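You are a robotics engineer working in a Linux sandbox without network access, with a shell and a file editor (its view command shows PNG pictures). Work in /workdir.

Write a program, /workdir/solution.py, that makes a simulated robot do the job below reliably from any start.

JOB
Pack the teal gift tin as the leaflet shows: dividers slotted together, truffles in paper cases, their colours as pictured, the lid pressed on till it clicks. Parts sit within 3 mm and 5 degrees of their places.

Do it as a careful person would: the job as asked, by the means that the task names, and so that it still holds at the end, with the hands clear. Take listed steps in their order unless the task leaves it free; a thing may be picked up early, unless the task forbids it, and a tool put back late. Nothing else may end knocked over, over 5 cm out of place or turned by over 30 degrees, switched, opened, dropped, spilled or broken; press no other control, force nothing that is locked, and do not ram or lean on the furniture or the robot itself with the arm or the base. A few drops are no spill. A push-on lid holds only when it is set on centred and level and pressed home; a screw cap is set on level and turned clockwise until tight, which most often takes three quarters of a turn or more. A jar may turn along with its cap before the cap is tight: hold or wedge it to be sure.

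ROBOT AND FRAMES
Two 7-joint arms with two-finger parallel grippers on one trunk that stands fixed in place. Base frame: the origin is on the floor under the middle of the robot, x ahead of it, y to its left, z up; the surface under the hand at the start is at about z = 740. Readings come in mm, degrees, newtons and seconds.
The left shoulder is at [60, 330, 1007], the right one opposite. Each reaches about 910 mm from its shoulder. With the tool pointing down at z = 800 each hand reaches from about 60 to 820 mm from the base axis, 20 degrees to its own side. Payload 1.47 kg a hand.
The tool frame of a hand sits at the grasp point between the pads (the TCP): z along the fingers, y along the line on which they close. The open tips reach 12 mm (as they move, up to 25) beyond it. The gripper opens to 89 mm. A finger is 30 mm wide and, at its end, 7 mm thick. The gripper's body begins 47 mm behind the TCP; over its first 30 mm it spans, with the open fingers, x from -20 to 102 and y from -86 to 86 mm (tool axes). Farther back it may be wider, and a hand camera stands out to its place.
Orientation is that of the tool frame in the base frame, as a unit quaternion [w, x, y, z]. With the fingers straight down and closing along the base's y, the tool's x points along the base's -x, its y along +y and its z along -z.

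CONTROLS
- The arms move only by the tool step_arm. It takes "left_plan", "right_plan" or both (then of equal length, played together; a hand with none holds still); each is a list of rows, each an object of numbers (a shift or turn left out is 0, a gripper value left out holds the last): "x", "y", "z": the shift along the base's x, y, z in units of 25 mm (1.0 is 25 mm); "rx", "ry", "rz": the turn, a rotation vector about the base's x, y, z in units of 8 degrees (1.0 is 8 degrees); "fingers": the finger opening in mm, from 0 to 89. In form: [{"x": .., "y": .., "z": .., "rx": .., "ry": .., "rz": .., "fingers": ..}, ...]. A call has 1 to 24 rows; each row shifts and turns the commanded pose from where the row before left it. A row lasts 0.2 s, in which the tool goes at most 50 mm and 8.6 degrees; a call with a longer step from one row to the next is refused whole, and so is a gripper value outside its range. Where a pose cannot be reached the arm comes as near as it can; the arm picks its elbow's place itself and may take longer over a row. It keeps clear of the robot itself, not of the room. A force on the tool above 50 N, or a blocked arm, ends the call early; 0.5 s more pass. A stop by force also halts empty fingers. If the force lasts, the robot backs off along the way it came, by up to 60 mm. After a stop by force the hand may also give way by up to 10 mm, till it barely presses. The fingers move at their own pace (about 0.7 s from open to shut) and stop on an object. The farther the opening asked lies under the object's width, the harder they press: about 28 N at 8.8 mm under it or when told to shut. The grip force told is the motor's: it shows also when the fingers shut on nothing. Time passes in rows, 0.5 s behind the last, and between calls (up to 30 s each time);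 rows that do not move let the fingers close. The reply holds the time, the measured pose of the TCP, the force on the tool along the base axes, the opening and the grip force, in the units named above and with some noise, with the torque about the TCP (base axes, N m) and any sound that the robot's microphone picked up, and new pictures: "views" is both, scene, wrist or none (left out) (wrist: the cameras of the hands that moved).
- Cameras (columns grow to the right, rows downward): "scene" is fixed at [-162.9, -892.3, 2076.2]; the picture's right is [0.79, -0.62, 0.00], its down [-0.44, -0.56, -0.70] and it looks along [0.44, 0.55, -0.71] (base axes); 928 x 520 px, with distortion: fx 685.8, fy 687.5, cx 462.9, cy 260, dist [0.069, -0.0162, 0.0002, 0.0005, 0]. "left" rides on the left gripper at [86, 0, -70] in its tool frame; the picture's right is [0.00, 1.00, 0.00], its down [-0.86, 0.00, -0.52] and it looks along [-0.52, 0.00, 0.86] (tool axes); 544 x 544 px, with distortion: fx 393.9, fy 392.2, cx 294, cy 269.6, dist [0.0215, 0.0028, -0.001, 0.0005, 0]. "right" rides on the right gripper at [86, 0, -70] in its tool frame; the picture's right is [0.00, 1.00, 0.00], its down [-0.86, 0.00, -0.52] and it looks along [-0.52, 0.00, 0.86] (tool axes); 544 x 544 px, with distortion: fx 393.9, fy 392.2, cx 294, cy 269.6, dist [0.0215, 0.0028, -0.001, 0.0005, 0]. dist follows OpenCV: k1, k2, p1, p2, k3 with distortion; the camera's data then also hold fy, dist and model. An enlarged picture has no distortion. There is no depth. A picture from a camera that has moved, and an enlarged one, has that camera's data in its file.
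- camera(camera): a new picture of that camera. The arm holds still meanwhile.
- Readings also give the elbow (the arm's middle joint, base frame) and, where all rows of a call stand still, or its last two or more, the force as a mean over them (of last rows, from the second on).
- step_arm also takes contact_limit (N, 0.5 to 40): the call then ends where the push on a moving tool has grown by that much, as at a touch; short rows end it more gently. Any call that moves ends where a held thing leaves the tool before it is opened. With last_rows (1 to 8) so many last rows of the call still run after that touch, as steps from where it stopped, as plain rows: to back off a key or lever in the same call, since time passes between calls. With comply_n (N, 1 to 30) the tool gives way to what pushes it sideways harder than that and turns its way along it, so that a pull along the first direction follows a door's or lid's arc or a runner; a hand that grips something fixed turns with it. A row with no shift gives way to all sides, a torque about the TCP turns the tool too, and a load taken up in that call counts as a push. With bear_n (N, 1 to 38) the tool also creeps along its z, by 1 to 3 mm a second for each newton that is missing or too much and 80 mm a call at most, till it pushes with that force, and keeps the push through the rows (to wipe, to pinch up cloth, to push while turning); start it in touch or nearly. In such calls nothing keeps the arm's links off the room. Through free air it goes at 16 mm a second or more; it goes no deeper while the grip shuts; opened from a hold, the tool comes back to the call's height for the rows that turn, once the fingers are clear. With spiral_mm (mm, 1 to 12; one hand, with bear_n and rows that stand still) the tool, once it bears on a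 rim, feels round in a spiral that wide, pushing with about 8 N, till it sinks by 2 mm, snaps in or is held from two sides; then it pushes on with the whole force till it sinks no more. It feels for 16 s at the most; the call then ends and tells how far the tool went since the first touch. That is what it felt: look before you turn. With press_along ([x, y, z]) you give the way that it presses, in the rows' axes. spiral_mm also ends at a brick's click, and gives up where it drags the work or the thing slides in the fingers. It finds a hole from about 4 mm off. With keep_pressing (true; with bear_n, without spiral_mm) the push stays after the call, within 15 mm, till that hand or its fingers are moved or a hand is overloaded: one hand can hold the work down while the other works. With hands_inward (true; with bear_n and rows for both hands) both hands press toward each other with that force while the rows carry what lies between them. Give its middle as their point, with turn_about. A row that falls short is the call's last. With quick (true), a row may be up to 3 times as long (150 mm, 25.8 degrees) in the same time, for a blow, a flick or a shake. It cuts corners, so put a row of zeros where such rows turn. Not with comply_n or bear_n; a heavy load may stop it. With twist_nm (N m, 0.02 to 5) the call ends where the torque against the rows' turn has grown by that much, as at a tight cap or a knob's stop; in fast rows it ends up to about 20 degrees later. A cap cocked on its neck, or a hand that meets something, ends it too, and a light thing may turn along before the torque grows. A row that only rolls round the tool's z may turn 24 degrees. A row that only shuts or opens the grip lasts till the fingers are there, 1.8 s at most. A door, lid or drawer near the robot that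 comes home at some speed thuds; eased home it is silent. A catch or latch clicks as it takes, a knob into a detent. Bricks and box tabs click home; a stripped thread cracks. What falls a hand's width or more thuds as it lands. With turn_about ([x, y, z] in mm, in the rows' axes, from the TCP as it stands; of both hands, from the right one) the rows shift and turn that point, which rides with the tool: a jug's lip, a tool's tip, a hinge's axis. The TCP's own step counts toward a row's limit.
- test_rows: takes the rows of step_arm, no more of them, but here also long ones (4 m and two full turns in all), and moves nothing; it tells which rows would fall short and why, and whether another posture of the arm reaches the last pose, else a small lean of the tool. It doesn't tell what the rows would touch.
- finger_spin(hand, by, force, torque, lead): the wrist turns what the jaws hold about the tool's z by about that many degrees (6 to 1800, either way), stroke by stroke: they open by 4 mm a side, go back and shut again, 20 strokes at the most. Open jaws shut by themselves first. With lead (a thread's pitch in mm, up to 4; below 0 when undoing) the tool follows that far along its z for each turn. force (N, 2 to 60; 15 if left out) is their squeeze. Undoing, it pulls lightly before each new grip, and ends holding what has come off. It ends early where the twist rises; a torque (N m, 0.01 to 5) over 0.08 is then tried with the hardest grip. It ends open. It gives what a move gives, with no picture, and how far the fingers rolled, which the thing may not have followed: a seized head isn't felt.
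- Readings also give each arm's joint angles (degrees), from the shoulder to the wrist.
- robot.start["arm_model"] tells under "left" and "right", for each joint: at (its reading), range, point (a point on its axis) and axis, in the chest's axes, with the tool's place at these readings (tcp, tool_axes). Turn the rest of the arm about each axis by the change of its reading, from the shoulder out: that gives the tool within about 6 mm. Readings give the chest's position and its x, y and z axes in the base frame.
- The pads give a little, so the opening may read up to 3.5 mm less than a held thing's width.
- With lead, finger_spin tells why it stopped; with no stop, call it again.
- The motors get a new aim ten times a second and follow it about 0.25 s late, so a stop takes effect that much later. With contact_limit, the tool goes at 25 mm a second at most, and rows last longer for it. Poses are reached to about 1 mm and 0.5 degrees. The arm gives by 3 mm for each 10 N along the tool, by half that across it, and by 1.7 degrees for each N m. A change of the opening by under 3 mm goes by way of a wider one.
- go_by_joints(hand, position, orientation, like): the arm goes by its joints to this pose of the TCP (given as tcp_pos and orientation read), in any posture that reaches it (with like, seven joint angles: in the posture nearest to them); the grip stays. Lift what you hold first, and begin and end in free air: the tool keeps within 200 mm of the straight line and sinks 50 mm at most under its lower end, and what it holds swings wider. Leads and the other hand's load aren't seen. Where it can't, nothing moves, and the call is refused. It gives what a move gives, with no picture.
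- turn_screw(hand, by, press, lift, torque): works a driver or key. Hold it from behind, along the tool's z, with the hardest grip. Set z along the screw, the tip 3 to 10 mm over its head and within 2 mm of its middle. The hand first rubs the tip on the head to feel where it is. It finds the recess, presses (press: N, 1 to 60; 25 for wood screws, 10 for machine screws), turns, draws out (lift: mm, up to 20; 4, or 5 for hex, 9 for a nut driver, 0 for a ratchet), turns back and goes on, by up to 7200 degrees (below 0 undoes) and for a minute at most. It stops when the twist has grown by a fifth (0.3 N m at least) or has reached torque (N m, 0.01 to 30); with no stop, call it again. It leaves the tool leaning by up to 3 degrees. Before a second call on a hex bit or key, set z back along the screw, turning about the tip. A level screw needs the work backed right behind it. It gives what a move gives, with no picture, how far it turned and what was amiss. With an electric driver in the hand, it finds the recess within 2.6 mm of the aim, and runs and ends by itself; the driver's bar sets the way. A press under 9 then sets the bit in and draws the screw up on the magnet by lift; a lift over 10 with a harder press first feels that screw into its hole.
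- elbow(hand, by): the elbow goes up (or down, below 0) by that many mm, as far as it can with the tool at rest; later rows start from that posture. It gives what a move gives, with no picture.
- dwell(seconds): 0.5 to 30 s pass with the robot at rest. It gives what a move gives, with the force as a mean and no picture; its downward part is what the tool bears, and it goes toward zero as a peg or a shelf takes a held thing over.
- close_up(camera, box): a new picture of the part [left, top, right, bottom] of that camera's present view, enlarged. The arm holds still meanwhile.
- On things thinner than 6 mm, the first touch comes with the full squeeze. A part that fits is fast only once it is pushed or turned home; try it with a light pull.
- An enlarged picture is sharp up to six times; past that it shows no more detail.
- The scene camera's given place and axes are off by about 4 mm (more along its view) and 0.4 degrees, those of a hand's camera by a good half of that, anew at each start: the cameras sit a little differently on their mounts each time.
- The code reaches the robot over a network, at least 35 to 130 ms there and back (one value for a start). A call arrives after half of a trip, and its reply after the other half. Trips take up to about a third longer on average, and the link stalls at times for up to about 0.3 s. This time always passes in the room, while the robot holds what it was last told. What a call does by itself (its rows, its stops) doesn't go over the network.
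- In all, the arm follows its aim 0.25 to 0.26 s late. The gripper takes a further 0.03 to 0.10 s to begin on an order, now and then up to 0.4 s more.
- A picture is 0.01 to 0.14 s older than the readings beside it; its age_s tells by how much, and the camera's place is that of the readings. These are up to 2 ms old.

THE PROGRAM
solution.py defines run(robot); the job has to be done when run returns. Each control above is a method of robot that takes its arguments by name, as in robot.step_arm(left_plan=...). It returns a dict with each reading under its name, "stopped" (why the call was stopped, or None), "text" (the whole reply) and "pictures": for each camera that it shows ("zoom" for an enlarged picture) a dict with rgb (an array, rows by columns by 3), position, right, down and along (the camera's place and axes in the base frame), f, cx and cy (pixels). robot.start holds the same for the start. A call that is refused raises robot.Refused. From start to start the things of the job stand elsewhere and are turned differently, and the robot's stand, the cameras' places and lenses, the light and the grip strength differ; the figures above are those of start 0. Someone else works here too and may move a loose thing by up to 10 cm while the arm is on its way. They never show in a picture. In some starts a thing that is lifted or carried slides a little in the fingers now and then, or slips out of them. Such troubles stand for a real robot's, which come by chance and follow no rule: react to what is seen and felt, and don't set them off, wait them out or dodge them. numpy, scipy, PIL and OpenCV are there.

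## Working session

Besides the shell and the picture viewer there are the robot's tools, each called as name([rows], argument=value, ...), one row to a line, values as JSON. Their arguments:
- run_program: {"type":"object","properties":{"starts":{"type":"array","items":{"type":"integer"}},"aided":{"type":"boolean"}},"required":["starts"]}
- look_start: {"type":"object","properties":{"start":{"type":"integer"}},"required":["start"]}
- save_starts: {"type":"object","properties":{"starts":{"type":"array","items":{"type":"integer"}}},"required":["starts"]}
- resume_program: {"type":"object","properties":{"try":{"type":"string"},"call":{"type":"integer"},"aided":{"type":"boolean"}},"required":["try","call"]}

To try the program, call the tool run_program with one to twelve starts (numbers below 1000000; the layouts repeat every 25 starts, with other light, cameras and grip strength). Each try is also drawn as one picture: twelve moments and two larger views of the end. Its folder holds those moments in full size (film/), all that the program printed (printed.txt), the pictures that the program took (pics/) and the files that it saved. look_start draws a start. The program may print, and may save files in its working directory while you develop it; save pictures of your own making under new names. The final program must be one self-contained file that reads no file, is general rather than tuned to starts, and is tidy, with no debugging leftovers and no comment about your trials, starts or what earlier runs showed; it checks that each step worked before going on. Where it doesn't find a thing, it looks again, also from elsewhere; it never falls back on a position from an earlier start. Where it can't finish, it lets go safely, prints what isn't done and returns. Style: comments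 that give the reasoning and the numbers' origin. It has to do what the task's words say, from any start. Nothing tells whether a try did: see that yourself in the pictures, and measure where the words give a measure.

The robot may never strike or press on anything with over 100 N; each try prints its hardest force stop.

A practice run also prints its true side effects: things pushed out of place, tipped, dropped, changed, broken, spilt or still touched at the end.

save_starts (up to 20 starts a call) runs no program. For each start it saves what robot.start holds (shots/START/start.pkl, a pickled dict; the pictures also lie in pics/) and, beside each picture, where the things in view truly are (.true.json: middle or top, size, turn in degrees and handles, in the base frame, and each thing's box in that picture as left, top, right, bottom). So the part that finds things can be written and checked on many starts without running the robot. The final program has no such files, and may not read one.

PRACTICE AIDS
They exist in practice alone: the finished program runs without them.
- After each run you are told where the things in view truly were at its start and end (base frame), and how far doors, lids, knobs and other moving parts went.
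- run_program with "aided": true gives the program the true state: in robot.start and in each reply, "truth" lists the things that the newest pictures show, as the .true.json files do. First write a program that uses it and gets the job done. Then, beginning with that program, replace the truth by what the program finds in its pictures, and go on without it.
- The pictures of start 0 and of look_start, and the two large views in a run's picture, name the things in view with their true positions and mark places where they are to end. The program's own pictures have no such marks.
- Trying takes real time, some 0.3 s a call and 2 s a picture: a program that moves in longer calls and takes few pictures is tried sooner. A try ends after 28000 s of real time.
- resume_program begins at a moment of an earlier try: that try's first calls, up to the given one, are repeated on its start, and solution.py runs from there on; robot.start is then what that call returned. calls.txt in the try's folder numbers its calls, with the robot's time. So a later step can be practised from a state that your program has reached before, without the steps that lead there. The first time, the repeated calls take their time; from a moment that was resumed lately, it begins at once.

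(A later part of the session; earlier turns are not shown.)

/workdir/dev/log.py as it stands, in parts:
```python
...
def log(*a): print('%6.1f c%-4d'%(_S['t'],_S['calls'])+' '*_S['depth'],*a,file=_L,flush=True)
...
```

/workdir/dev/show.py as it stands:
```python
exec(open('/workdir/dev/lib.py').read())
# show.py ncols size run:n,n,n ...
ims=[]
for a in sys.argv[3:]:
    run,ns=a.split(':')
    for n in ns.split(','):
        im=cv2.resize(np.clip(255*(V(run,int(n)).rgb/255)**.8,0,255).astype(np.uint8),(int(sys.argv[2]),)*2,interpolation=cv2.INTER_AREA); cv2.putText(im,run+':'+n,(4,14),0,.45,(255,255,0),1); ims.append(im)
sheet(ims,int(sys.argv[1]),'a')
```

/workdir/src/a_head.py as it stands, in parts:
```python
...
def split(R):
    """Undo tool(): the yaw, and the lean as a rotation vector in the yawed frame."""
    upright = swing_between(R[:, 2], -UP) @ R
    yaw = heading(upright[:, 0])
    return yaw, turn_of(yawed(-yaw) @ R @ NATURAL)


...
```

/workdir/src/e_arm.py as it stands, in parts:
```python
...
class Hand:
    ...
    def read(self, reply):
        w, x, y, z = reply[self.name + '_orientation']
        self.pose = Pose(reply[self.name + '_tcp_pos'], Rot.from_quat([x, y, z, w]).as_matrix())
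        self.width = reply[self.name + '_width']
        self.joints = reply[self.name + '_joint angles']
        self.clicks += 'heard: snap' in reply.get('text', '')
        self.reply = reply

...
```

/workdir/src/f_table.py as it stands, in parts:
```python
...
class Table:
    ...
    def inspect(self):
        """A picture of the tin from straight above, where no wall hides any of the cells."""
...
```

run_program(starts=[0,5,6,7,9,15,16,17,18,19,21,22], aided=true)

```text
start 0: the program ran to its end; ended at 1286 s after 686 calls; force stops 0; side effects: none; picture: runs/029_start0/film.png
truly, at the start (base frame, mm): gift tin middle [588.0, -62.0, 776.0], turned -179.0 degrees; long divider middle [795.0, 175.0, 771.0], turned -90.0 degrees; short divider middle [723.0, 175.0, 771.0], turned -90.0 degrees; short divider middle [759.0, 175.0, 771.0], turned -90.0 degrees; paper case middle [465.0, 100.0, 756.0], turned 130.0 degrees; dark truffle middle [714.0, -217.0, 774.0], turned -90.0 degrees; paper case middle [591.0, 116.0, 763.0], turned -127.0 degrees; coconut truffle middle [654.0, -217.0, 774.0], turned -40.0 degrees; paper case middle [519.0, 191.0, 763.0], turned 168.0 degrees; pistachio truffle middle [714.0, -333.0, 774.0], turned 10.0 degrees; paper case middle [860.0, 264.0, 757.0], turned -88.0 degrees; pistachio truffle middle [654.0, -275.0, 774.0], turned 60.0 degrees; paper case middle [517.0, 271.0, 763.0], turned 146.0 degrees; coconut truffle middle [654.0, -333.0, 774.0], turned 110.0 degrees; paper case middle [650.0, 337.0, 763.0], turned 91.0 degrees; dark truffle middle [714.0, -275.0, 774.0], turned 160.0 degrees
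truly, at the end (base frame, mm): gift tin middle [572.0, -58.0, 776.0], turned -180.0 degrees; long divider middle [572.0, -58.0, 773.0], turned 1.0 degrees; short divider middle [546.0, -59.0, 773.0], turned -90.0 degrees; short divider middle [598.0, -58.0, 773.0], turned -90.0 degrees; paper case middle [520.0, -85.0, 769.0], turned -40.0 degrees; dark truffle middle [520.0, -84.0, 777.0], turned -12.0 degrees; paper case middle [572.0, -84.0, 769.0], turned -130.0 degrees; coconut truffle middle [571.0, -32.0, 777.0], turned 40.0 degrees; paper case middle [571.0, -32.0, 769.0], turned 173.0 degrees; pistachio truffle middle [624.0, -84.0, 777.0], turned 98.0 degrees; paper case middle [624.0, -85.0, 769.0], turned -101.0 degrees; pistachio truffle middle [519.0, -32.0, 777.0], turned 144.0 degrees; paper case middle [520.0, -32.0, 769.0], turned 143.0 degrees; coconut truffle middle [572.0, -84.0, 777.0], turned -163.0 degrees; paper case middle [624.0, -32.0, 769.0], turned 90.0 degrees; dark truffle middle [624.0, -31.0, 777.0], turned -117.0 degrees
paper case 6: it slipped out of the fingers; trying again
The tin is packed.
t=1286 calls=686 pics=121

start 5: the program ran to its end; ended at 1066 s after 607 calls; force stops 0; side effects: none; picture: runs/029_start5/film.png
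truly, at the start (base frame, mm): gift tin middle [485.0, 139.0, 775.0], turned -1.0 degrees; long divider middle [795.0, 325.0, 771.0], turned -90.0 degrees; short divider middle [723.0, 325.0, 771.0], turned -90.0 degrees; short divider middle [759.0, 325.0, 771.0], turned -90.0 degrees; paper case middle [493.0, 354.0, 763.0], turned 77.0 degrees; dark truffle middle [714.0, -67.0, 774.0], turned -90.0 degrees; paper case middle [648.0, 164.0, 763.0], turned 150.0 degrees; coconut truffle middle [654.0, -67.0, 774.0], turned -40.0 degrees; paper case middle [664.0, 487.0, 763.0], turned -164.0 degrees; pistachio truffle middle [714.0, -183.0, 774.0], turned 10.0 degrees; paper case middle [873.0, 364.0, 749.0], turned -98.0 degrees; pistachio truffle middle [654.0, -125.0, 774.0], turned 60.0 degrees; paper case middle [611.0, 235.0, 763.0], turned 9.0 degrees; coconut truffle middle [654.0, -183.0, 774.0], turned 110.0 degrees; paper case middle [516.0, 266.0, 763.0], turned 47.0 degrees; dark truffle middle [714.0, -125.0, 774.0], turned 160.0 degrees
truly, at the end (base frame, mm): gift tin middle [576.0, 49.0, 776.0], turned -2.0 degrees; long divider middle [576.0, 49.0, 773.0], turned -2.0 degrees; short divider middle [550.0, 50.0, 773.0], turned -92.0 degrees; short divider middle [602.0, 48.0, 773.0], turned -92.0 degrees; paper case middle [523.0, 25.0, 769.0], turned 75.0 degrees; dark truffle middle [522.0, 26.0, 777.0], turned -17.0 degrees; paper case middle [575.0, 23.0, 769.0], turned 148.0 degrees; coconut truffle middle [575.0, 24.0, 777.0], turned 21.0 degrees; paper case middle [577.0, 75.0, 769.0], turned -163.0 degrees; pistachio truffle middle [525.0, 77.0, 777.0], turned 88.0 degrees; paper case middle [628.0, 20.0, 769.0], turned -108.0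 degrees; pistachio truffle middle [627.0, 21.0, 777.0], turned 122.0 degrees; paper case middle [629.0, 74.0, 769.0], turned 7.0 degrees; coconut truffle middle [577.0, 75.0, 777.0], turned -176.0 degrees; paper case middle [525.0, 77.0, 769.0], turned 47.0 degrees; dark truffle middle [629.0, 73.0, 777.0], turned -117.0 degrees
truffle 3 (dark): a truffle of another colour has fallen into its case; trying again
The tin is packed.
t=1066 calls=607 pics=107

start 6: the program ran to its end; ended at 1114 s after 662 calls; force stops 0; side effects: none; picture: runs/029_start6/film.png
truly, at the start (base frame, mm): gift tin middle [509.0, 5.0, 775.0], turned -31.0 degrees; long divider middle [795.0, 175.0, 771.0], turned -90.0 degrees; short divider middle [723.0, 175.0, 771.0], turned -90.0 degrees; short divider middle [759.0, 175.0, 771.0], turned -90.0 degrees; paper case middle [575.0, 164.0, 763.0], turned 72.0 degrees; dark truffle middle [714.0, -217.0, 774.0], turned -90.0 degrees; paper case middle [691.0, 326.0, 763.0], turned 32.0 degrees; coconut truffle middle [654.0, -217.0, 774.0], turned -40.0 degrees; paper case middle [518.0, 261.0, 763.0], turned 89.0 degrees; pistachio truffle middle [714.0, -333.0, 774.0], turned 10.0 degrees; paper case middle [519.0, -167.0, 763.0], turned 147.0 degrees; pistachio truffle middle [654.0, -275.0, 774.0], turned 60.0 degrees; paper case middle [655.0, -9.0, 763.0], turned 97.0 degrees; coconut truffle middle [654.0, -333.0, 774.0], turned 110.0 degrees; paper case middle [756.0, 264.0, 763.0], turned 7.0 degrees; dark truffle middle [714.0, -275.0, 774.0], turned 160.0 degrees
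truly, at the end (base frame, mm): gift tin middle [565.0, -68.0, 776.0], turned -61.0 degrees; long divider middle [565.0, -69.0, 773.0], turned -61.0 degrees; short divider middle [553.0, -46.0, 773.0], turned 29.0 degrees; short divider middle [578.0, -91.0, 773.0], turned 29.0 degrees; paper case middle [564.0, -10.0, 769.0], turned 69.0 degrees; dark truffle middle [517.0, -36.0, 777.0], turned -74.0 degrees; paper case middle [614.0, -102.0, 769.0], turned -62.0 degrees; coconut truffle middle [589.0, -56.0, 777.0], turned -21.0 degrees; paper case middle [542.0, -82.0, 769.0], turned 1.0 degrees; pistachio truffle middle [564.0, -11.0, 777.0], turned -19.0 degrees; paper case middle [589.0, -56.0, 769.0], turned 149.0 degrees; pistachio truffle middle [567.0, -128.0, 777.0], turned 84.0 degrees; paper case middle [517.0, -36.0, 769.0], turned 95.0 degrees; coconut truffle middle [541.0, -82.0, 777.0], turned 137.0 degrees; paper case middle [567.0, -127.0, 769.0], turned -92.0 degrees; dark truffle middle [613.0, -103.0, 777.0], turned -178.0 degrees
The tin is packed.
t=1114 calls=662 pics=109

start 7: the program ran to its end; ended at 1139 s after 617 calls; force stops 0; side effects: none; picture: runs/029_start7/film.png
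truly, at the start (base frame, mm): gift tin middle [531.0, 186.0, 776.0], turned -2.0 degrees; long divider middle [745.0, 375.0, 771.0], turned -90.0 degrees; short divider middle [673.0, 375.0, 771.0], turned -90.0 degrees; short divider middle [709.0, 375.0, 771.0], turned -90.0 degrees; paper case middle [482.0, 453.0, 763.0], turned 63.0 degrees; dark truffle middle [664.0, -17.0, 774.0], turned -90.0 degrees; paper case middle [419.0, 351.0, 757.0], turned -82.0 degrees; coconut truffle middle [604.0, -17.0, 774.0], turned -40.0 degrees; paper case middle [567.0, 458.0, 763.0], turned -166.0 degrees; pistachio truffle middle [664.0, -133.0, 774.0], turned 10.0 degrees; paper case middle [505.0, 531.0, 763.0], turned 172.0 degrees; pistachio truffle middle [604.0, -75.0, 774.0], turned 60.0 degrees; paper case middle [807.0, 415.0, 756.0], turned -75.0 degrees; coconut truffle middle [604.0, -133.0, 774.0], turned 110.0 degrees; paper case middle [641.0, 487.0, 763.0], turned 112.0 degrees; dark truffle middle [664.0, -75.0, 774.0], turned 160.0 degrees
truly, at the end (base frame, mm): gift tin middle [524.0, 114.0, 776.0], turned -2.0 degrees; long divider middle [524.0, 114.0, 773.0], turned 178.0 degrees; short divider middle [498.0, 115.0, 773.0], turned -92.0 degrees; short divider middle [550.0, 113.0, 773.0], turned -93.0 degrees; paper case middle [578.0, 137.0, 769.0], turned 67.0 degrees; dark truffle middle [472.0, 89.0, 777.0], turned -28.0 degrees; paper case middle [575.0, 86.0, 769.0], turned -43.0 degrees; coconut truffle middle [525.0, 140.0, 777.0], turned 14.0 degrees; paper case middle [471.0, 89.0, 769.0], turned -168.0 degrees; pistachio truffle middle [473.0, 142.0, 777.0], turned 92.0 degrees; paper case middle [473.0, 143.0, 769.0], turned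 174.0 degrees; pistachio truffle middle [575.0, 85.0, 777.0], turned 125.0 degrees; paper case middle [522.0, 88.0, 769.0], turned -71.0 degrees; coconut truffle middle [523.0, 87.0, 777.0], turned 178.0 degrees; paper case middle [525.0, 139.0, 769.0], turned 110.0 degrees; dark truffle middle [578.0, 137.0, 777.0], turned -133.0 degrees
truffle 3 (dark): a truffle of another colour has fallen into its case; trying again
The tin is packed.
t=1139 calls=617 pics=96

start 9: the program ran to its end; ended at 1025 s after 600 calls; force stops 0; side effects: none; picture: runs/029_start9/film.png
truly, at the start (base frame, mm): gift tin middle [539.0, 10.0, 776.0], turned -90.0 degrees; long divider middle [745.0, 225.0, 771.0], turned -90.0 degrees; short divider middle [673.0, 225.0, 771.0], turned -90.0 degrees; short divider middle [709.0, 225.0, 771.0], turned -90.0 degrees; paper case middle [552.0, 133.0, 763.0], turned -169.0 degrees; dark truffle middle [664.0, -167.0, 774.0], turned -90.0 degrees; paper case middle [440.0, 94.0, 763.0], turned -71.0 degrees; coconut truffle middle [604.0, -167.0, 774.0], turned -40.0 degrees; paper case middle [533.0, 252.0, 763.0], turned -62.0 degrees; pistachio truffle middle [664.0, -283.0, 774.0], turned 10.0 degrees; paper case middle [454.0, 319.0, 763.0], turned -116.0 degrees; pistachio truffle middle [604.0, -225.0, 774.0], turned 60.0 degrees; paper case middle [453.0, 190.0, 763.0], turned -32.0 degrees; coconut truffle middle [604.0, -283.0, 774.0], turned 110.0 degrees; paper case middle [637.0, 360.0, 763.0], turned -4.0 degrees; dark truffle middle [664.0, -225.0, 774.0], turned 160.0 degrees
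truly, at the end (base frame, mm): gift tin middle [540.0, 9.0, 776.0], turned -90.0 degrees; long divider middle [540.0, 10.0, 773.0], turned -90.0 degrees; short divider middle [540.0, 35.0, 773.0], turned 1.0 degrees; short divider middle [541.0, -16.0, 773.0], turned 0.0 degrees; paper case middle [515.0, 9.0, 769.0], turned -174.0 degrees; dark truffle middle [514.0, 61.0, 777.0], turned -108.0 degrees; paper case middle [514.0, 61.0, 769.0], turned -71.0 degrees; coconut truffle middle [566.0, 10.0, 777.0], turned -57.0 degrees; paper case middle [514.0, -42.0, 769.0], turned -57.0 degrees; pistachio truffle middle [566.0, 62.0, 777.0], turned 2.0 degrees; paper case middle [566.0, 10.0, 769.0], turned -113.0 degrees; pistachio truffle middle [514.0, -43.0, 777.0], turned 48.0 degrees; paper case middle [567.0, -43.0, 769.0], turned -34.0 degrees; coconut truffle middle [515.0, 9.0, 777.0], turned 108.0 degrees; paper case middle [566.0, 62.0, 769.0], turned -2.0 degrees; dark truffle middle [567.0, -42.0, 777.0], turned 148.0 degrees
The tin is packed.
t=1025 calls=600 pics=99

start 15: the program ran to its end; ended at 1134 s after 689 calls; force stops 0; side effects: none; picture: runs/029_start15/film.png
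truly, at the start (base frame, mm): gift tin middle [555.0, 119.0, 776.0], turned -113.0 degrees; long divider middle [795.0, 325.0, 771.0], turned -90.0 degrees; short divider middle [723.0, 325.0, 771.0], turned -90.0 degrees; short divider middle [759.0, 325.0, 771.0], turned -90.0 degrees; paper case middle [578.0, 323.0, 763.0], turned -61.0 degrees; dark truffle middle [714.0, -67.0, 774.0], turned -90.0 degrees; paper case middle [534.0, 467.0, 763.0], turned 162.0 degrees; coconut truffle middle [654.0, -67.0, 774.0], turned -40.0 degrees; paper case middle [628.0, 485.0, 763.0], turned 71.0 degrees; pistachio truffle middle [714.0, -183.0, 774.0], turned 10.0 degrees; paper case middle [508.0, 257.0, 763.0], turned -45.0 degrees; pistachio truffle middle [654.0, -125.0, 774.0], turned 60.0 degrees; paper case middle [513.0, 395.0, 763.0], turned -28.0 degrees; coconut truffle middle [654.0, -183.0, 774.0], turned 110.0 degrees; paper case middle [623.0, 400.0, 763.0], turned -33.0 degrees; dark truffle middle [714.0, -125.0, 774.0], turned 160.0 degrees
truly, at the end (base frame, mm): gift tin middle [565.0, 72.0, 776.0], turned -112.0 degrees; long divider middle [566.0, 72.0, 773.0], turned 68.0 degrees; short divider middle [556.0, 48.0, 773.0], turned -23.0 degrees; short divider middle [575.0, 96.0, 773.0], turned -22.0 degrees; paper case middle [561.0, 130.0, 769.0], turned -59.0 degrees; dark truffle middle [569.0, 14.0, 777.0], turned -131.0 degrees; paper case middle [522.0, 35.0, 769.0], turned 159.0 degrees; coconut truffle middle [541.0, 83.0, 777.0], turned -88.0 degrees; paper case middle [542.0, 83.0, 769.0], turned 74.0 degrees; pistachio truffle middle [524.0, 35.0, 777.0], turned -20.0 degrees; paper case middle [569.0, 15.0, 769.0], turned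 -44.0 degrees; pistachio truffle middle [609.0, 110.0, 777.0], turned 10.0 degrees; paper case middle [589.0, 62.0, 769.0], turned -26.0 degrees; coconut truffle middle [588.0, 62.0, 777.0], turned 76.0 degrees; paper case middle [610.0, 111.0, 769.0], turned -30.0 degrees; dark truffle middle [561.0, 130.0, 777.0], turned 134.0 degrees
The tin is packed.
t=1134 calls=689 pics=101

start 16: the program ran to its end; ended at 1190 s after 695 calls; force stops 0; side effects: none; picture: runs/029_start16/film.png
truly, at the start (base frame, mm): gift tin middle [505.0, 27.0, 776.0], turned -55.0 degrees; long divider middle [795.0, 325.0, 771.0], turned -90.0 degrees; short divider middle [723.0, 325.0, 771.0], turned -90.0 degrees; short divider middle [759.0, 325.0, 771.0], turned -90.0 degrees; paper case middle [488.0, 199.0, 763.0], turned 15.0 degrees; dark truffle middle [714.0, -67.0, 774.0], turned -90.0 degrees; paper case middle [706.0, 463.0, 763.0], turned 2.0 degrees; coconut truffle middle [654.0, -67.0, 774.0], turned -40.0 degrees; paper case middle [494.0, 295.0, 763.0], turned 154.0 degrees; pistachio truffle middle [714.0, -183.0, 774.0], turned 10.0 degrees; paper case middle [864.0, 389.0, 749.0], turned 167.0 degrees; pistachio truffle middle [654.0, -125.0, 774.0], turned 60.0 degrees; paper case middle [583.0, 482.0, 763.0], turned 174.0 degrees; coconut truffle middle [654.0, -183.0, 774.0], turned 110.0 degrees; paper case middle [515.0, 362.0, 763.0], turned -97.0 degrees; dark truffle middle [714.0, -125.0, 774.0], turned 160.0 degrees
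truly, at the end (base frame, mm): gift tin middle [574.0, 55.0, 776.0], turned -56.0 degrees; long divider middle [575.0, 55.0, 773.0], turned -56.0 degrees; short divider middle [560.0, 77.0, 773.0], turned 34.0 degrees; short divider middle [589.0, 33.0, 773.0], turned 33.0 degrees; paper case middle [523.0, 83.0, 769.0], turned 15.0 degrees; dark truffle middle [524.0, 83.0, 777.0], turned -75.0 degrees; paper case middle [568.0, 112.0, 769.0], turned -91.0 degrees; coconut truffle middle [597.0, 70.0, 777.0], turned -43.0 degrees; paper case middle [552.0, 40.0, 769.0], turned 60.0 degrees; pistachio truffle middle [568.0, 112.0, 777.0], turned 35.0 degrees; paper case middle [582.0, -2.0, 769.0], turned 75.0 degrees; pistachio truffle middle [581.0, -3.0, 777.0], turned 72.0 degrees; paper case middle [597.0, 70.0, 769.0], turned 90.0 degrees; coconut truffle middle [553.0, 40.0, 777.0], turned 135.0 degrees; paper case middle [626.0, 26.0, 769.0], turned 170.0 degrees; dark truffle middle [626.0, 25.0, 777.0], turned -170.0 degrees
The tin is packed.
t=1190 calls=695 pics=104

start 17: the program ran to its end; ended at 983 s after 552 calls; force stops 0; side effects: none; picture: runs/029_start17/film.png
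truly, at the start (base frame, mm): gift tin middle [460.0, -18.0, 775.0], turned -174.0 degrees; long divider middle [745.0, 225.0, 771.0], turned -90.0 degrees; short divider middle [673.0, 225.0, 771.0], turned -90.0 degrees; short divider middle [709.0, 225.0, 771.0], turned -90.0 degrees; paper case middle [514.0, 122.0, 763.0], turned -106.0 degrees; dark truffle middle [664.0, -167.0, 774.0], turned -90.0 degrees; paper case middle [590.0, 89.0, 763.0], turned 120.0 degrees; coconut truffle middle [604.0, -167.0, 774.0], turned -40.0 degrees; paper case middle [446.0, 288.0, 763.0], turned 37.0 degrees; pistachio truffle middle [664.0, -283.0, 774.0], turned 10.0 degrees; paper case middle [487.0, 369.0, 763.0], turned -40.0 degrees; paper case middle [691.0, 319.0, 763.0], turned -91.0 degrees; coconut truffle middle [604.0, -283.0, 774.0], turned 110.0 degrees; paper case middle [601.0, 370.0, 763.0], turned -19.0 degrees; dark truffle middle [664.0, -225.0, 774.0], turned 160.0 degrees; clear lid middle [699.0, 10.0, 771.0], turned -90.0 degrees
truly, at the end (base frame, mm): gift tin middle [521.0, -11.0, 776.0], turned -174.0 degrees; long divider middle [520.0, -11.0, 773.0], turned 6.0 degrees; short divider middle [494.0, -14.0, 773.0], turned -85.0 degrees; short divider middle [547.0, -8.0, 773.0], turned -85.0 degrees; paper case middle [575.0, -31.0, 769.0], turned -103.0 degrees; dark truffle middle [572.0, 19.0, 777.0], turned -16.0 degrees; paper case middle [466.0, 10.0, 769.0], turned 118.0 degrees; coconut truffle middle [523.0, -38.0, 777.0], turned 38.0 degrees; paper case middle [523.0, -38.0, 769.0], turned 41.0 degrees; pistachio truffle middle [466.0, 9.0, 777.0], turned 98.0 degrees; paper case middle [472.0, -42.0, 769.0], turned -127.0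 degrees; pistachio truffle middle [575.0, -32.0, 777.0], turned 143.0 degrees; paper case middle [571.0, 20.0, 769.0], turned -93.0 degrees; coconut truffle middle [518.0, 14.0, 777.0], turned -156.0 degrees; paper case middle [518.0, 15.0, 769.0], turned -21.0 degrees; dark truffle middle [472.0, -42.0, 777.0], turned -120.0 degrees
The tin is packed.
t=982 calls=552 pics=96

start 18: the program ran to its end; ended at 997 s after 567 calls; force stops 0; side effects: none; picture: runs/029_start18/film.png
truly, at the start (base frame, mm): gift tin middle [528.0, 141.0, 776.0], turned -101.0 degrees; long divider middle [741.0, 383.0, 771.0], turned -90.0 degrees; short divider middle [669.0, 382.0, 771.0], turned -90.0 degrees; short divider middle [705.0, 383.0, 771.0], turned -90.0 degrees; paper case middle [599.0, 426.0, 763.0], turned 17.0 degrees; dark truffle middle [661.0, -10.0, 774.0], turned -90.0 degrees; paper case middle [447.0, 494.0, 763.0], turned 47.0 degrees; coconut truffle middle [601.0, -10.0, 774.0], turned -40.0 degrees; paper case middle [512.0, 493.0, 763.0], turned 3.0 degrees; pistachio truffle middle [662.0, -126.0, 774.0], turned 10.0 degrees; paper case middle [655.0, 499.0, 763.0], turned 97.0 degrees; pistachio truffle middle [602.0, -68.0, 774.0], turned 60.0 degrees; paper case middle [613.0, 307.0, 763.0], turned -48.0 degrees; coconut truffle middle [602.0, -126.0, 774.0], turned 110.0 degrees; paper case middle [446.0, 382.0, 763.0], turned 137.0 degrees; dark truffle middle [662.0, -68.0, 774.0], turned 160.0 degrees
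truly, at the end (base frame, mm): gift tin middle [514.0, 124.0, 776.0], turned -102.0 degrees; long divider middle [514.0, 124.0, 773.0], turned -102.0 degrees; short divider middle [509.0, 98.0, 773.0], turned -12.0 degrees; short divider middle [520.0, 150.0, 773.0], turned -11.0 degrees; paper case middle [499.0, 181.0, 769.0], turned 19.0 degrees; dark truffle middle [529.0, 68.0, 777.0], turned -127.0 degrees; paper case middle [551.0, 170.0, 769.0], turned 49.0 degrees; coconut truffle middle [540.0, 119.0, 777.0], turned -84.0 degrees; paper case middle [489.0, 130.0, 769.0], turned 0.0 degrees; pistachio truffle middle [478.0, 78.0, 777.0], turned -38.0 degrees; paper case middle [530.0, 68.0, 769.0], turned 95.0 degrees; pistachio truffle middle [550.0, 171.0, 777.0], turned 25.0 degrees; paper case middle [478.0, 78.0, 769.0], turned -46.0 degrees; coconut truffle middle [489.0, 130.0, 777.0], turned 78.0 degrees; paper case middle [540.0, 119.0, 769.0], turned 135.0 degrees; dark truffle middle [500.0, 181.0, 777.0], turned 109.0 degrees
The tin is packed.
t=997 calls=567 pics=92

start 19: the program ran to its end; ended at 1222 s after 735 calls; force stops 0; side effects: none; picture: runs/029_start19/film.png
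truly, at the start (base frame, mm): gift tin middle [539.0, 110.0, 776.0], turned -90.0 degrees; long divider middle [745.0, 325.0, 771.0], turned -90.0 degrees; short divider middle [673.0, 325.0, 771.0], turned -90.0 degrees; short divider middle [709.0, 325.0, 771.0], turned -90.0 degrees; paper case middle [594.0, 333.0, 763.0], turned -15.0 degrees; dark truffle middle [664.0, -67.0, 774.0], turned -90.0 degrees; paper case middle [436.0, 365.0, 763.0], turned -57.0 degrees; coconut truffle middle [604.0, -67.0, 774.0], turned -40.0 degrees; paper case middle [532.0, 478.0, 763.0], turned -136.0 degrees; pistachio truffle middle [664.0, -183.0, 774.0], turned 10.0 degrees; paper case middle [792.0, 354.0, 763.0], turned -89.0 degrees; pistachio truffle middle [604.0, -125.0, 774.0], turned 60.0 degrees; paper case middle [418.0, 284.0, 757.0], turned -99.0 degrees; coconut truffle middle [604.0, -183.0, 774.0], turned 110.0 degrees; paper case middle [552.0, 397.0, 763.0], turned 20.0 degrees; dark truffle middle [664.0, -125.0, 774.0], turned 160.0 degrees
truly, at the end (base frame, mm): gift tin middle [541.0, 112.0, 776.0], turned -90.0 degrees; long divider middle [541.0, 111.0, 773.0], turned -90.0 degrees; short divider middle [541.0, 137.0, 773.0], turned 1.0 degrees; short divider middle [541.0, 85.0, 773.0], turned 0.0 degrees; paper case middle [568.0, 163.0, 769.0], turned -14.0 degrees; dark truffle middle [516.0, 163.0, 777.0], turned -110.0 degrees; paper case middle [515.0, 163.0, 769.0], turned -58.0 degrees; coconut truffle middle [568.0, 111.0, 777.0], turned -67.0 degrees; paper case middle [566.0, 112.0, 769.0], turned -143.0 degrees; pistachio truffle middle [567.0, 162.0, 777.0], turned 10.0 degrees; paper case middle [515.0, 111.0, 769.0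], turned -102.0 degrees; pistachio truffle middle [515.0, 58.0, 777.0], turned 36.0 degrees; paper case middle [515.0, 59.0, 769.0], turned -144.0 degrees; coconut truffle middle [515.0, 111.0, 777.0], turned 96.0 degrees; paper case middle [568.0, 58.0, 769.0], turned 22.0 degrees; dark truffle middle [568.0, 58.0, 777.0], turned 155.0 degrees
The tin is packed.
t=1222 calls=735 pics=95

start 21: the program ran to its end; ended at 1137 s after 634 calls; force stops 0; side effects: none; picture: runs/029_start21/film.png
truly, at the start (base frame, mm): gift tin middle [589.0, 60.0, 776.0], turned -90.0 degrees; long divider middle [795.0, 275.0, 771.0], turned -90.0 degrees; short divider middle [723.0, 275.0, 771.0], turned -90.0 degrees; short divider middle [759.0, 275.0, 771.0], turned -90.0 degrees; paper case middle [746.0, 408.0, 763.0], turned -34.0 degrees; dark truffle middle [714.0, -117.0, 774.0], turned -90.0 degrees; paper case middle [536.0, 325.0, 763.0], turned -16.0 degrees; coconut truffle middle [654.0, -117.0, 774.0], turned -40.0 degrees; paper case middle [469.0, 149.0, 757.0], turned -108.0 degrees; pistachio truffle middle [714.0, -233.0, 774.0], turned 10.0 degrees; paper case middle [500.0, 237.0, 763.0], turned 155.0 degrees; pistachio truffle middle [654.0, -175.0, 774.0], turned 60.0 degrees; paper case middle [508.0, 400.0, 763.0], turned 118.0 degrees; coconut truffle middle [654.0, -233.0, 774.0], turned 110.0 degrees; paper case middle [609.0, 301.0, 763.0], turned -129.0 degrees; dark truffle middle [714.0, -175.0, 774.0], turned 160.0 degrees
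truly, at the end (base frame, mm): gift tin middle [590.0, 60.0, 776.0], turned -89.0 degrees; long divider middle [590.0, 60.0, 773.0], turned -89.0 degrees; short divider middle [590.0, 86.0, 773.0], turned 0.0 degrees; short divider middle [591.0, 33.0, 773.0], turned 180.0 degrees; paper case middle [616.0, 60.0, 769.0], turned -35.0 degrees; dark truffle middle [563.0, 112.0, 777.0], turned -109.0 degrees; paper case middle [616.0, 6.0, 769.0], turned -17.0 degrees; coconut truffle middle [615.0, 61.0, 777.0], turned -60.0 degrees; paper case middle [565.0, 7.0, 769.0], turned 36.0 degrees; pistachio truffle middle [564.0, 8.0, 777.0], turned -1.0 degrees; paper case middle [564.0, 112.0, 769.0], turned 153.0 degrees; pistachio truffle middle [615.0, 113.0, 777.0], turned 44.0 degrees; paper case middle [564.0, 60.0, 769.0], turned 118.0 degrees; coconut truffle middle [563.0, 60.0, 777.0], turned 102.0 degrees; paper case middle [615.0, 113.0, 769.0], turned -130.0 degrees; dark truffle middle [616.0, 5.0, 777.0], turned 142.0 degrees
truffle 6 (pistachio): no pistachio truffle is to be seen; trying again
The tin is packed.
t=1137 calls=634 pics=124

start 22: the program ran to its end; ended at 1247 s after 730 calls; force stops 0; side effects: none; picture: runs/029_start22/film.png
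truly, at the start (base frame, mm): gift tin middle [529.0, 101.0, 776.0], turned 49.0 degrees; long divider middle [795.0, 325.0, 771.0], turned -90.0 degrees; short divider middle [723.0, 325.0, 771.0], turned -90.0 degrees; short divider middle [759.0, 325.0, 771.0], turned -90.0 degrees; paper case middle [754.0, 237.0, 763.0], turned -176.0 degrees; dark truffle middle [714.0, -67.0, 774.0], turned -90.0 degrees; paper case middle [651.0, 272.0, 763.0], turned 11.0 degrees; coconut truffle middle [654.0, -67.0, 774.0], turned -40.0 degrees; paper case middle [563.0, 240.0, 763.0], turned -7.0 degrees; pistachio truffle middle [714.0, -183.0, 774.0], turned 10.0 degrees; paper case middle [646.0, 380.0, 763.0], turned -100.0 degrees; pistachio truffle middle [654.0, -125.0, 774.0], turned 60.0 degrees; paper case middle [488.0, 410.0, 763.0], turned 123.0 degrees; coconut truffle middle [654.0, -183.0, 774.0], turned 110.0 degrees; paper case middle [560.0, 455.0, 763.0], turned 87.0 degrees; dark truffle middle [714.0, -125.0, 774.0], turned 160.0 degrees
truly, at the end (base frame, mm): gift tin middle [575.0, 60.0, 776.0], turned 50.0 degrees; long divider middle [575.0, 60.0, 773.0], turned 50.0 degrees; short divider middle [558.0, 40.0, 773.0], turned 139.0 degrees; short divider middle [592.0, 80.0, 773.0], turned -40.0 degrees; paper case middle [589.0, 117.0, 769.0], turned 179.0 degrees; dark truffle middle [562.0, 4.0, 777.0], turned -148.0 degrees; paper case middle [555.0, 77.0, 769.0], turned 11.0 degrees; coconut truffle middle [595.0, 44.0, 777.0], turned -106.0 degrees; paper case middle [523.0, 38.0, 769.0], turned -4.0 degrees; pistachio truffle middle [628.0, 83.0, 777.0], turned -40.0 degrees; paper case middle [629.0, 84.0, 769.0], turned 173.0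 degrees; pistachio truffle middle [521.0, 37.0, 777.0], turned -4.0 degrees; paper case middle [561.0, 4.0, 769.0], turned 31.0 degrees; coconut truffle middle [555.0, 77.0, 777.0], turned 56.0 degrees; paper case middle [595.0, 43.0, 769.0], turned -4.0 degrees; dark truffle middle [588.0, 116.0, 777.0], turned 116.0 degrees
The tin is packed.
t=1247 calls=730 pics=103
```

```bash
cd /workdir && cat > dev/summ.py <<'P'
import sys,glob,re,numpy as np
for run in sorted(glob.glob('/workdir/runs/%s_start*'%sys.argv[1]),key=lambda r:int(r.split('start')[1])):
    L=open(run+'/log.txt').read(); last=re.findall(r'= inspect.*',L)
    if not last: print(run,'no inspect'); continue
    items=re.findall(r' (\w+)\[ *(-?\d+) +(-?\d+) +(-?\d+)\](?: y(-?\d+))? ?(?:t(\d+))?',last[-1].split(';')[-1])
    w={}
    for k,x,y,z,yaw,t in items:
        x,y=int(x),int(y); x=abs(x)-26 if k=='s' else x; k='tr' if k in('da','co','pi') else k
        o=w.setdefault(k,[0,0,0,0]); o[0]+=1; o[1]=max(o[1],np.hypot(x,y)); o[2]=max(o[2],int(t or 0)); o[3]=max(o[3],abs(int(yaw or 0)))
    print(run[-11:].split('_')[-1],' '.join('%s%d:%.1f t%d y%d'%(k,*o) for k,o in w.items()),'|',' '.join('%s%d'%(k,L.count('> '+k)) for k in ('nudge','centre','straighten','fetch','survey','move_tin')),'snap',L.count('heard: snap'),'slip',L.count('SLIP'),'elbow',L.count('ELBOW'),'!',len(re.findall(r'c\d+ +! ',L)))
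P
python3 dev/summ.py 029; grep -h ELBOW runs/029*/log.txt | cut -c1-140 | head -20;  grep -h -B3 "SLIP" runs/029_start0/log.txt | cut -c1-200; grep -h -E "done truffle.*False [a-z]" runs/029_start{5,7}/log.txt | cut -c1-200
```

```text
start0 l1:0.0 t0 y0 s2:1.0 t0 y0 pa6:1.0 t0 y0 | nudge1 centre1 straighten0 fetch3 survey4 move_tin1 snap 1 slip 1 elbow 1 ! 2
start5 l1:0.0 t0 y0 s2:0.0 t0 y0 pa6:1.4 t0 y0 | nudge0 centre1 straighten0 fetch1 survey3 move_tin1 snap 1 slip 0 elbow 2 ! 0
start6 l1:1.0 t0 y0 s2:1.0 t0 y0 pa6:1.4 t0 y0 | nudge0 centre1 straighten0 fetch1 survey3 move_tin1 snap 1 slip 0 elbow 1 ! 0
start7 l1:0.0 t0 y0 s2:0.0 t0 y0 pa6:1.4 t0 y0 | nudge1 centre1 straighten0 fetch2 survey2 move_tin1 snap 1 slip 0 elbow 3 ! 0
start9 l1:1.0 t0 y0 s2:1.4 t0 y0 pa6:1.0 t0 y0 | nudge0 centre0 straighten0 fetch0 survey2 move_tin0 snap 1 slip 1 elbow 1 ! 0
start15 l1:1.0 t0 y0 s2:1.0 t0 y0 pa6:2.2 t0 y0 | nudge2 centre0 straighten0 fetch0 survey3 move_tin1 snap 1 slip 0 elbow 8 ! 0
start16 l1:1.4 t0 y0 s2:1.0 t2 y0 pa6:1.4 t0 y0 | nudge0 centre2 straighten0 fetch1 survey3 move_tin1 snap 1 slip 0 elbow 2 ! 0
start17 l1:1.0 t0 y0 s2:1.0 t0 y0 pa6:1.4 t0 y0 | nudge0 centre0 straighten0 fetch0 survey3 move_tin2 snap 1 slip 0 elbow 3 ! 0
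start18 l1:0.0 t0 y0 s2:1.0 t1 y1 pa6:1.4 t0 y0 | nudge1 centre0 straighten0 fetch0 survey2 move_tin1 snap 1 slip 0 elbow 1 ! 0
start19 l1:1.0 t0 y0 s2:1.0 t0 y0 pa6:2.2 t0 y0 | nudge0 centre3 straighten1 fetch2 survey1 move_tin0 snap 1 slip 0 elbow 2 ! 0
start21 l1:0.0 t0 y0 s2:1.4 t0 y0 pa6:2.2 t0 y0 | nudge1 centre0 straighten0 fetch1 survey6 move_tin0 snap 1 slip 0 elbow 2 ! 0
start22 l1:0.0 t0 y0 s2:0.0 t0 y0 pa6:2.2 t0 y0 | nudge1 centre3 straighten0 fetch0 survey3 move_tin2 snap 1 slip 0 elbow 1 ! 0
 111.9 c50    * ELBOW right [295.0, -440.6, 1155.5] [-36.4, 57.3, 76.6, 86.9, -24.8, 73.9, -81.4]
  72.7 c34    * ELBOW right [-83.4, -526.2, 1179.0] [-134.9, 61.0, 134.6, 144.4, -38.5, 88.0, 20.4]
 429.6 c237   * ELBOW left [197.4, 425.9, 1254.3] [129.9, -27.3, -124.7, 112.8, -27.8, 54.6, -2.9]
 435.6 c241   * ELBOW left [224.4, 440.4, 1230.4] [135.0, -33.9, -130.8, 115.2, -34.9, 46.7, 2.4]
 471.6 c266   * ELBOW left [194.3, 427.2, 1254.4] [127.0, -27.9, -117.3, 130.0, -37.7, 43.1, 14.1]
 509.6 c293   * ELBOW left [127.0, 482.2, 1253.4] [96.1, -30.6, -99.4, 126.4, -38.1, 54.8, -3.2]
 550.5 c320   * ELBOW left [219.8, 460.3, 1220.0] [129.4, -37.4, -127.5, 99.8, -33.3, 60.4, -8.7]
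 556.7 c324   * ELBOW left [242.6, 433.4, 1219.5] [143.2, -35.8, -145.8, 103.0, -25.3, 49.5, -13.0]
 594.2 c347   * ELBOW left [-85.0, 500.4, 1202.8] [39.9, -55.7, -43.4, 144.8, -34.4, 83.7, 16.2]
 130.3 c61    * ELBOW right [-79.0, -528.0, 1180.1] [-134.4, 61.1, 134.4, 144.5, -38.8, 87.8, 21.2]
 690.2 c384    * ELBOW left [-99.7, 450.4, 1225.0] [28.5, -50.2, -36.5, 147.3, -28.1, 78.1, 9.2]
 147.1 c68    * ELBOW right [187.1, -426.7, 1258.1] [-57.3, 31.5, 93.5, 132.8, -66.1, 30.4, 46.4]
 153.7 c72    * ELBOW right [318.5, -446.1, 1104.9] [-34.7, 70.9, 90.9, 90.3, -41.8, 79.8, -71.3]
 932.2 c525  * ELBOW right [-84.4, -525.5, 1175.7] [-135.2, 61.8, 135.0, 145.3, -38.5, 87.5, 21.0]
  68.4 c29    * ELBOW right [-73.3, -537.5, 1172.9] [-132.4, 62.7, 133.6, 144.5, -39.9, 88.9, 22.9]
  72.4 c32    * ELBOW right [-73.5, -537.0, 1176.6] [-132.4, 62.2, 133.3, 143.9, -39.8, 88.5, 22.2]
 643.3 c369   * ELBOW left [-97.6, 434.4, 1236.6] [24.6, -47.3, -34.0, 146.3, -24.8, 77.0, 6.0]
  69.5 c29    * ELBOW right [-79.9, -523.1, 1185.0] [-135.5, 59.7, 134.8, 144.4, -37.9, 86.8, 20.3]
 615.8 c322  * ELBOW left [-89.8, 492.6, 1206.4] [38.3, -55.1, -42.3, 145.5, -33.8, 82.5, 15.5]
 130.2 c60    * ELBOW right [-82.6, -522.4, 1183.6] [-135.4, 60.3, 134.7, 144.7, -38.1, 86.9, 20.6]
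 727.1 c376    = free_spot  left [867.4 264.9 765.8] -> [600.  312.  753.5] 
 748.4 c381    = approach left <860.2,264.6,781.1 y1.9 t25.0> 22 -> 0.77 err [0.8 0.4]
 749.8 c382    = grip left 38 -> 41.30 6.8N
 753.2 c384    * SLIP at [830.2, 263.7, 856.8] [330.7, -419.1, 981.0]
 817.7 c456  = done truffle 3 (dark) v087 False coconut [-3.  -4.2 -0.2 -1. ]
 849.7 c457  = done truffle 3 (dark) v073 False coconut [-3.8 -5.  -0.6 -1.8]
 904.0 c489  = done truffle 3 (dark) v078 False dark [1.8 1.4 1.  0.6]
```

```bash
cd /workdir && awk '/done truffle 5.*True/{f=1} f' runs/029_start21/log.txt | cut -c1-170 | head -30; grep -h -A14 "SLIP" runs/029_start0/log.txt | cut -c1-200
```

```text
 866.3 c478  = done truffle 5 (coconut) v080 True coconut [-0.2  0.6  0.2  0.6]
 866.3 c478  = done truffle 6 (pistachio) v080 False None
 873.8 c482  = examine truffle 6 (pistachio) [ 715.6 -235.6  774.3] -> None TRUE pistachio truffle [714.0, -233.0, 774.0] y10.0 t0
 873.8 c482  > survey 
 888.7 c493  = survey -> None <590.9,60.3,753.5 y-89.7 t0.0> v87
 899.9 c498  = examine truffle 6 (pistachio) [ 715.6 -233.1  774.3] -> None TRUE pistachio truffle [714.0, -233.0, 774.0] y10.0 t0
 899.9 c498  > survey 
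 909.6 c504   = jump right <330.0,-420.0,980.0 y0.0 t0.0> -> None 
 916.9 c510  = survey -> None <590.9,60.3,753.5 y-89.7 t0.0> v94
 928.8 c515  = examine truffle 6 (pistachio) [ 715.1 -233.7  774.3] -> None TRUE pistachio truffle [714.0, -233.0, 774.0] y10.0 t0
 931.7 c517  = inspect  -> v097 TRUE tin [590.0, 60.0, 776.0] y-90.0 (est-true [0.8 0.5]); l[ 0  0 19] y0 t0 s[-26   0  20] y0 t0 s[26  1 19] y0 t0 pa[0 0 9] da[ 0  0 18]
 931.7 c517  = done truffle 6 (pistachio) v097 False None
 931.7 c517  > survey 
 948.8 c528  = survey -> None <590.8,60.5,753.5 y-89.7 t0.0> v102
 960.8 c533  = examine truffle 6 (pistachio) [ 714.3 -233.2  774.3] -> None TRUE pistachio truffle [714.0, -233.0, 774.0] y10.0 t0
 960.8 c533  > survey 
 969.9 c539   = jump right <330.0,-420.0,980.0 y0.0 t0.0> -> None 
 977.3 c545  = survey -> None <590.8,60.5,753.5 y-89.7 t0.0> v109
 989.1 c550  = examine truffle 6 (pistachio) [ 715.1 -232.3  774.3] -> (right [ 715.1 -232.5  774.3] arr) TRUE pistachio truffle [714.0, -233.0, 774.0] y10.0 t0
 989.1 c550  > take truffle 6 (pistachio) right [ 715.1 -232.5  774.3] arr
1001.9 c558   = approach right <715.1,-232.5,798.2 y8.5 t0.0> 18 -> 0.09 err [-0.3 -0. ]
1003.2 c559   = grip right 28.50 -> 30.40 5.0N
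1004.6 c560   = grip right 34.40 -> 34.00 0.1N
1006.2 c561   = grip right 29.60 -> 30.30 0.7N
1009.2 c563  = take -> (right [ 0.4  0.  24. ]) 
1009.2 c563  > put truffle 6 (pistachio) right [ 0.4  0.  24. ]
1014.5 c567   = follow_tin  right -> (True v112) <590.8,60.4,753.5 y-89.7 t0.0> TRUE pistachio truffle [565.0, 9.0, 835.0] y1.0 t0
1023.6 c573   = approach right <564.5,8.1,816.1 y0.3 t0.0> 6 -> 0.69 err [-0.3 -0.4]
1026.3 c575   = grip right 35.00 -> 35.30 0.0N
1031.9 c579  = inspect  -> v113 TRUE tin [590.0, 60.0, 776.0] y-89.0 (est-true [0.5 0.2]); l[ 0  0 19] y0 t0 s[-26   0  20] y0 t0 s[26  1 19] y0 t0 pa[0 0 9] da[ 0  0 18]
 753.2 c384    * SLIP at [830.2, 263.7, 856.8] [330.7, -419.1, 981.0]
 753.2 c384    * stopped in row 6 (left hand): the held thing left the tool; the commanded pose is now the measured one []
 754.5 c385    = grip left 33.70 -> 33.80 0.0N
 756.1 c386    = grip left 0 -> 0.00 22.3N
 756.1 c386   ! fetch Slip('it slipped out of the fingers')
 756.1 c386  ! take Slip('it slipped out of the fingers')
 759.4 c388  = inspect  -> v079 TRUE tin [573.0, -59.0, 776.0] y-179.0 (est-true [-0.1  0.4]); l[ 0  0 19] y0 t0 s[-26  -1  20] y0 t0 s[26  1 19] y0 t0 pa[ 0  0 10] pa[ 0  0 10] pa[-1  0  9] pa[ 1  1 
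 759.4 c388  = done paper case 6 v079 False None
 759.4 c388  > take paper case 6
 768.8 c394   > survey 
 789.0 c406   = survey -> None <572.9,-58.6,753.2 y0.9 t0.1> v87
 792.8 c408   = fit_case (v088) (<844.5,266.1,758.3 y-0.0 t74.4> 0.85) TRUE paper case [854.0, 266.0, 757.0] y-89.0 t73
 795.7 c410   = fit_case (v088 v089) (<844.5,266.0,757.9 y-0.0 t74.2> 0.85) TRUE paper case [854.0, 266.0, 757.0] y-89.0 t73
 795.7 c410   > fetch paper case 6 left <844.5,266.0,757.9 y-0.0 t74.2>
 795.7 c410    = free_spot  left [861.8 266.3 762.8] -> [600.  320.  753.5] 
```

```bash
cd /workdir && sed -i "s/last=re.findall(r'= inspect.\*',L)/last=sorted(re.findall(r'= inspect.*',L),key=lambda l:l.count('['))/" dev/summ.py && python3 dev/summ.py 029 | cut -c1-90; rm -f v/a.png && python3 dev/show.py 3 400 029_start5:87 029_start7:73 029_start21:81,82,108,109
```

```text
start0 l1:0.0 t0 y0 s2:1.0 t0 y0 pa6:1.0 t0 y0 | nudge1 centre1 straighten0 fetch3 survey4
start5 l1:0.0 t0 y0 s2:0.0 t0 y0 pa6:1.4 t0 y0 | nudge0 centre1 straighten0 fetch1 survey3
start6 l1:1.0 t0 y0 s2:1.0 t0 y0 pa6:1.4 t0 y0 | nudge0 centre1 straighten0 fetch1 survey3
start7 l1:0.0 t0 y0 s2:0.0 t0 y0 pa6:1.4 t0 y0 | nudge1 centre1 straighten0 fetch2 survey2
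start9 l1:1.0 t0 y0 s2:1.4 t0 y0 pa6:1.0 t0 y0 | nudge0 centre0 straighten0 fetch0 survey2
start15 l1:1.0 t0 y0 s2:1.0 t0 y0 pa6:2.2 t0 y0 | nudge2 centre0 straighten0 fetch0 survey
start16 l1:1.4 t0 y0 s2:1.0 t2 y0 pa6:1.4 t0 y0 | nudge0 centre2 straighten0 fetch1 survey
start17 l1:1.0 t0 y0 s2:1.0 t0 y0 pa6:1.4 t0 y0 | nudge0 centre0 straighten0 fetch0 survey
start18 l1:0.0 t0 y0 s2:1.0 t1 y1 pa6:1.4 t0 y0 | nudge1 centre0 straighten0 fetch0 survey
start19 l1:1.0 t0 y0 s2:1.0 t0 y0 pa6:2.2 t0 y0 | nudge0 centre3 straighten1 fetch2 survey
start21 l1:0.0 t0 y0 s2:1.4 t0 y0 pa6:2.2 t0 y0 | nudge1 centre0 straighten0 fetch1 survey
start22 l1:0.0 t0 y0 s2:0.0 t0 y0 pa6:2.2 t0 y0 | nudge1 centre3 straighten0 fetch0 survey
```

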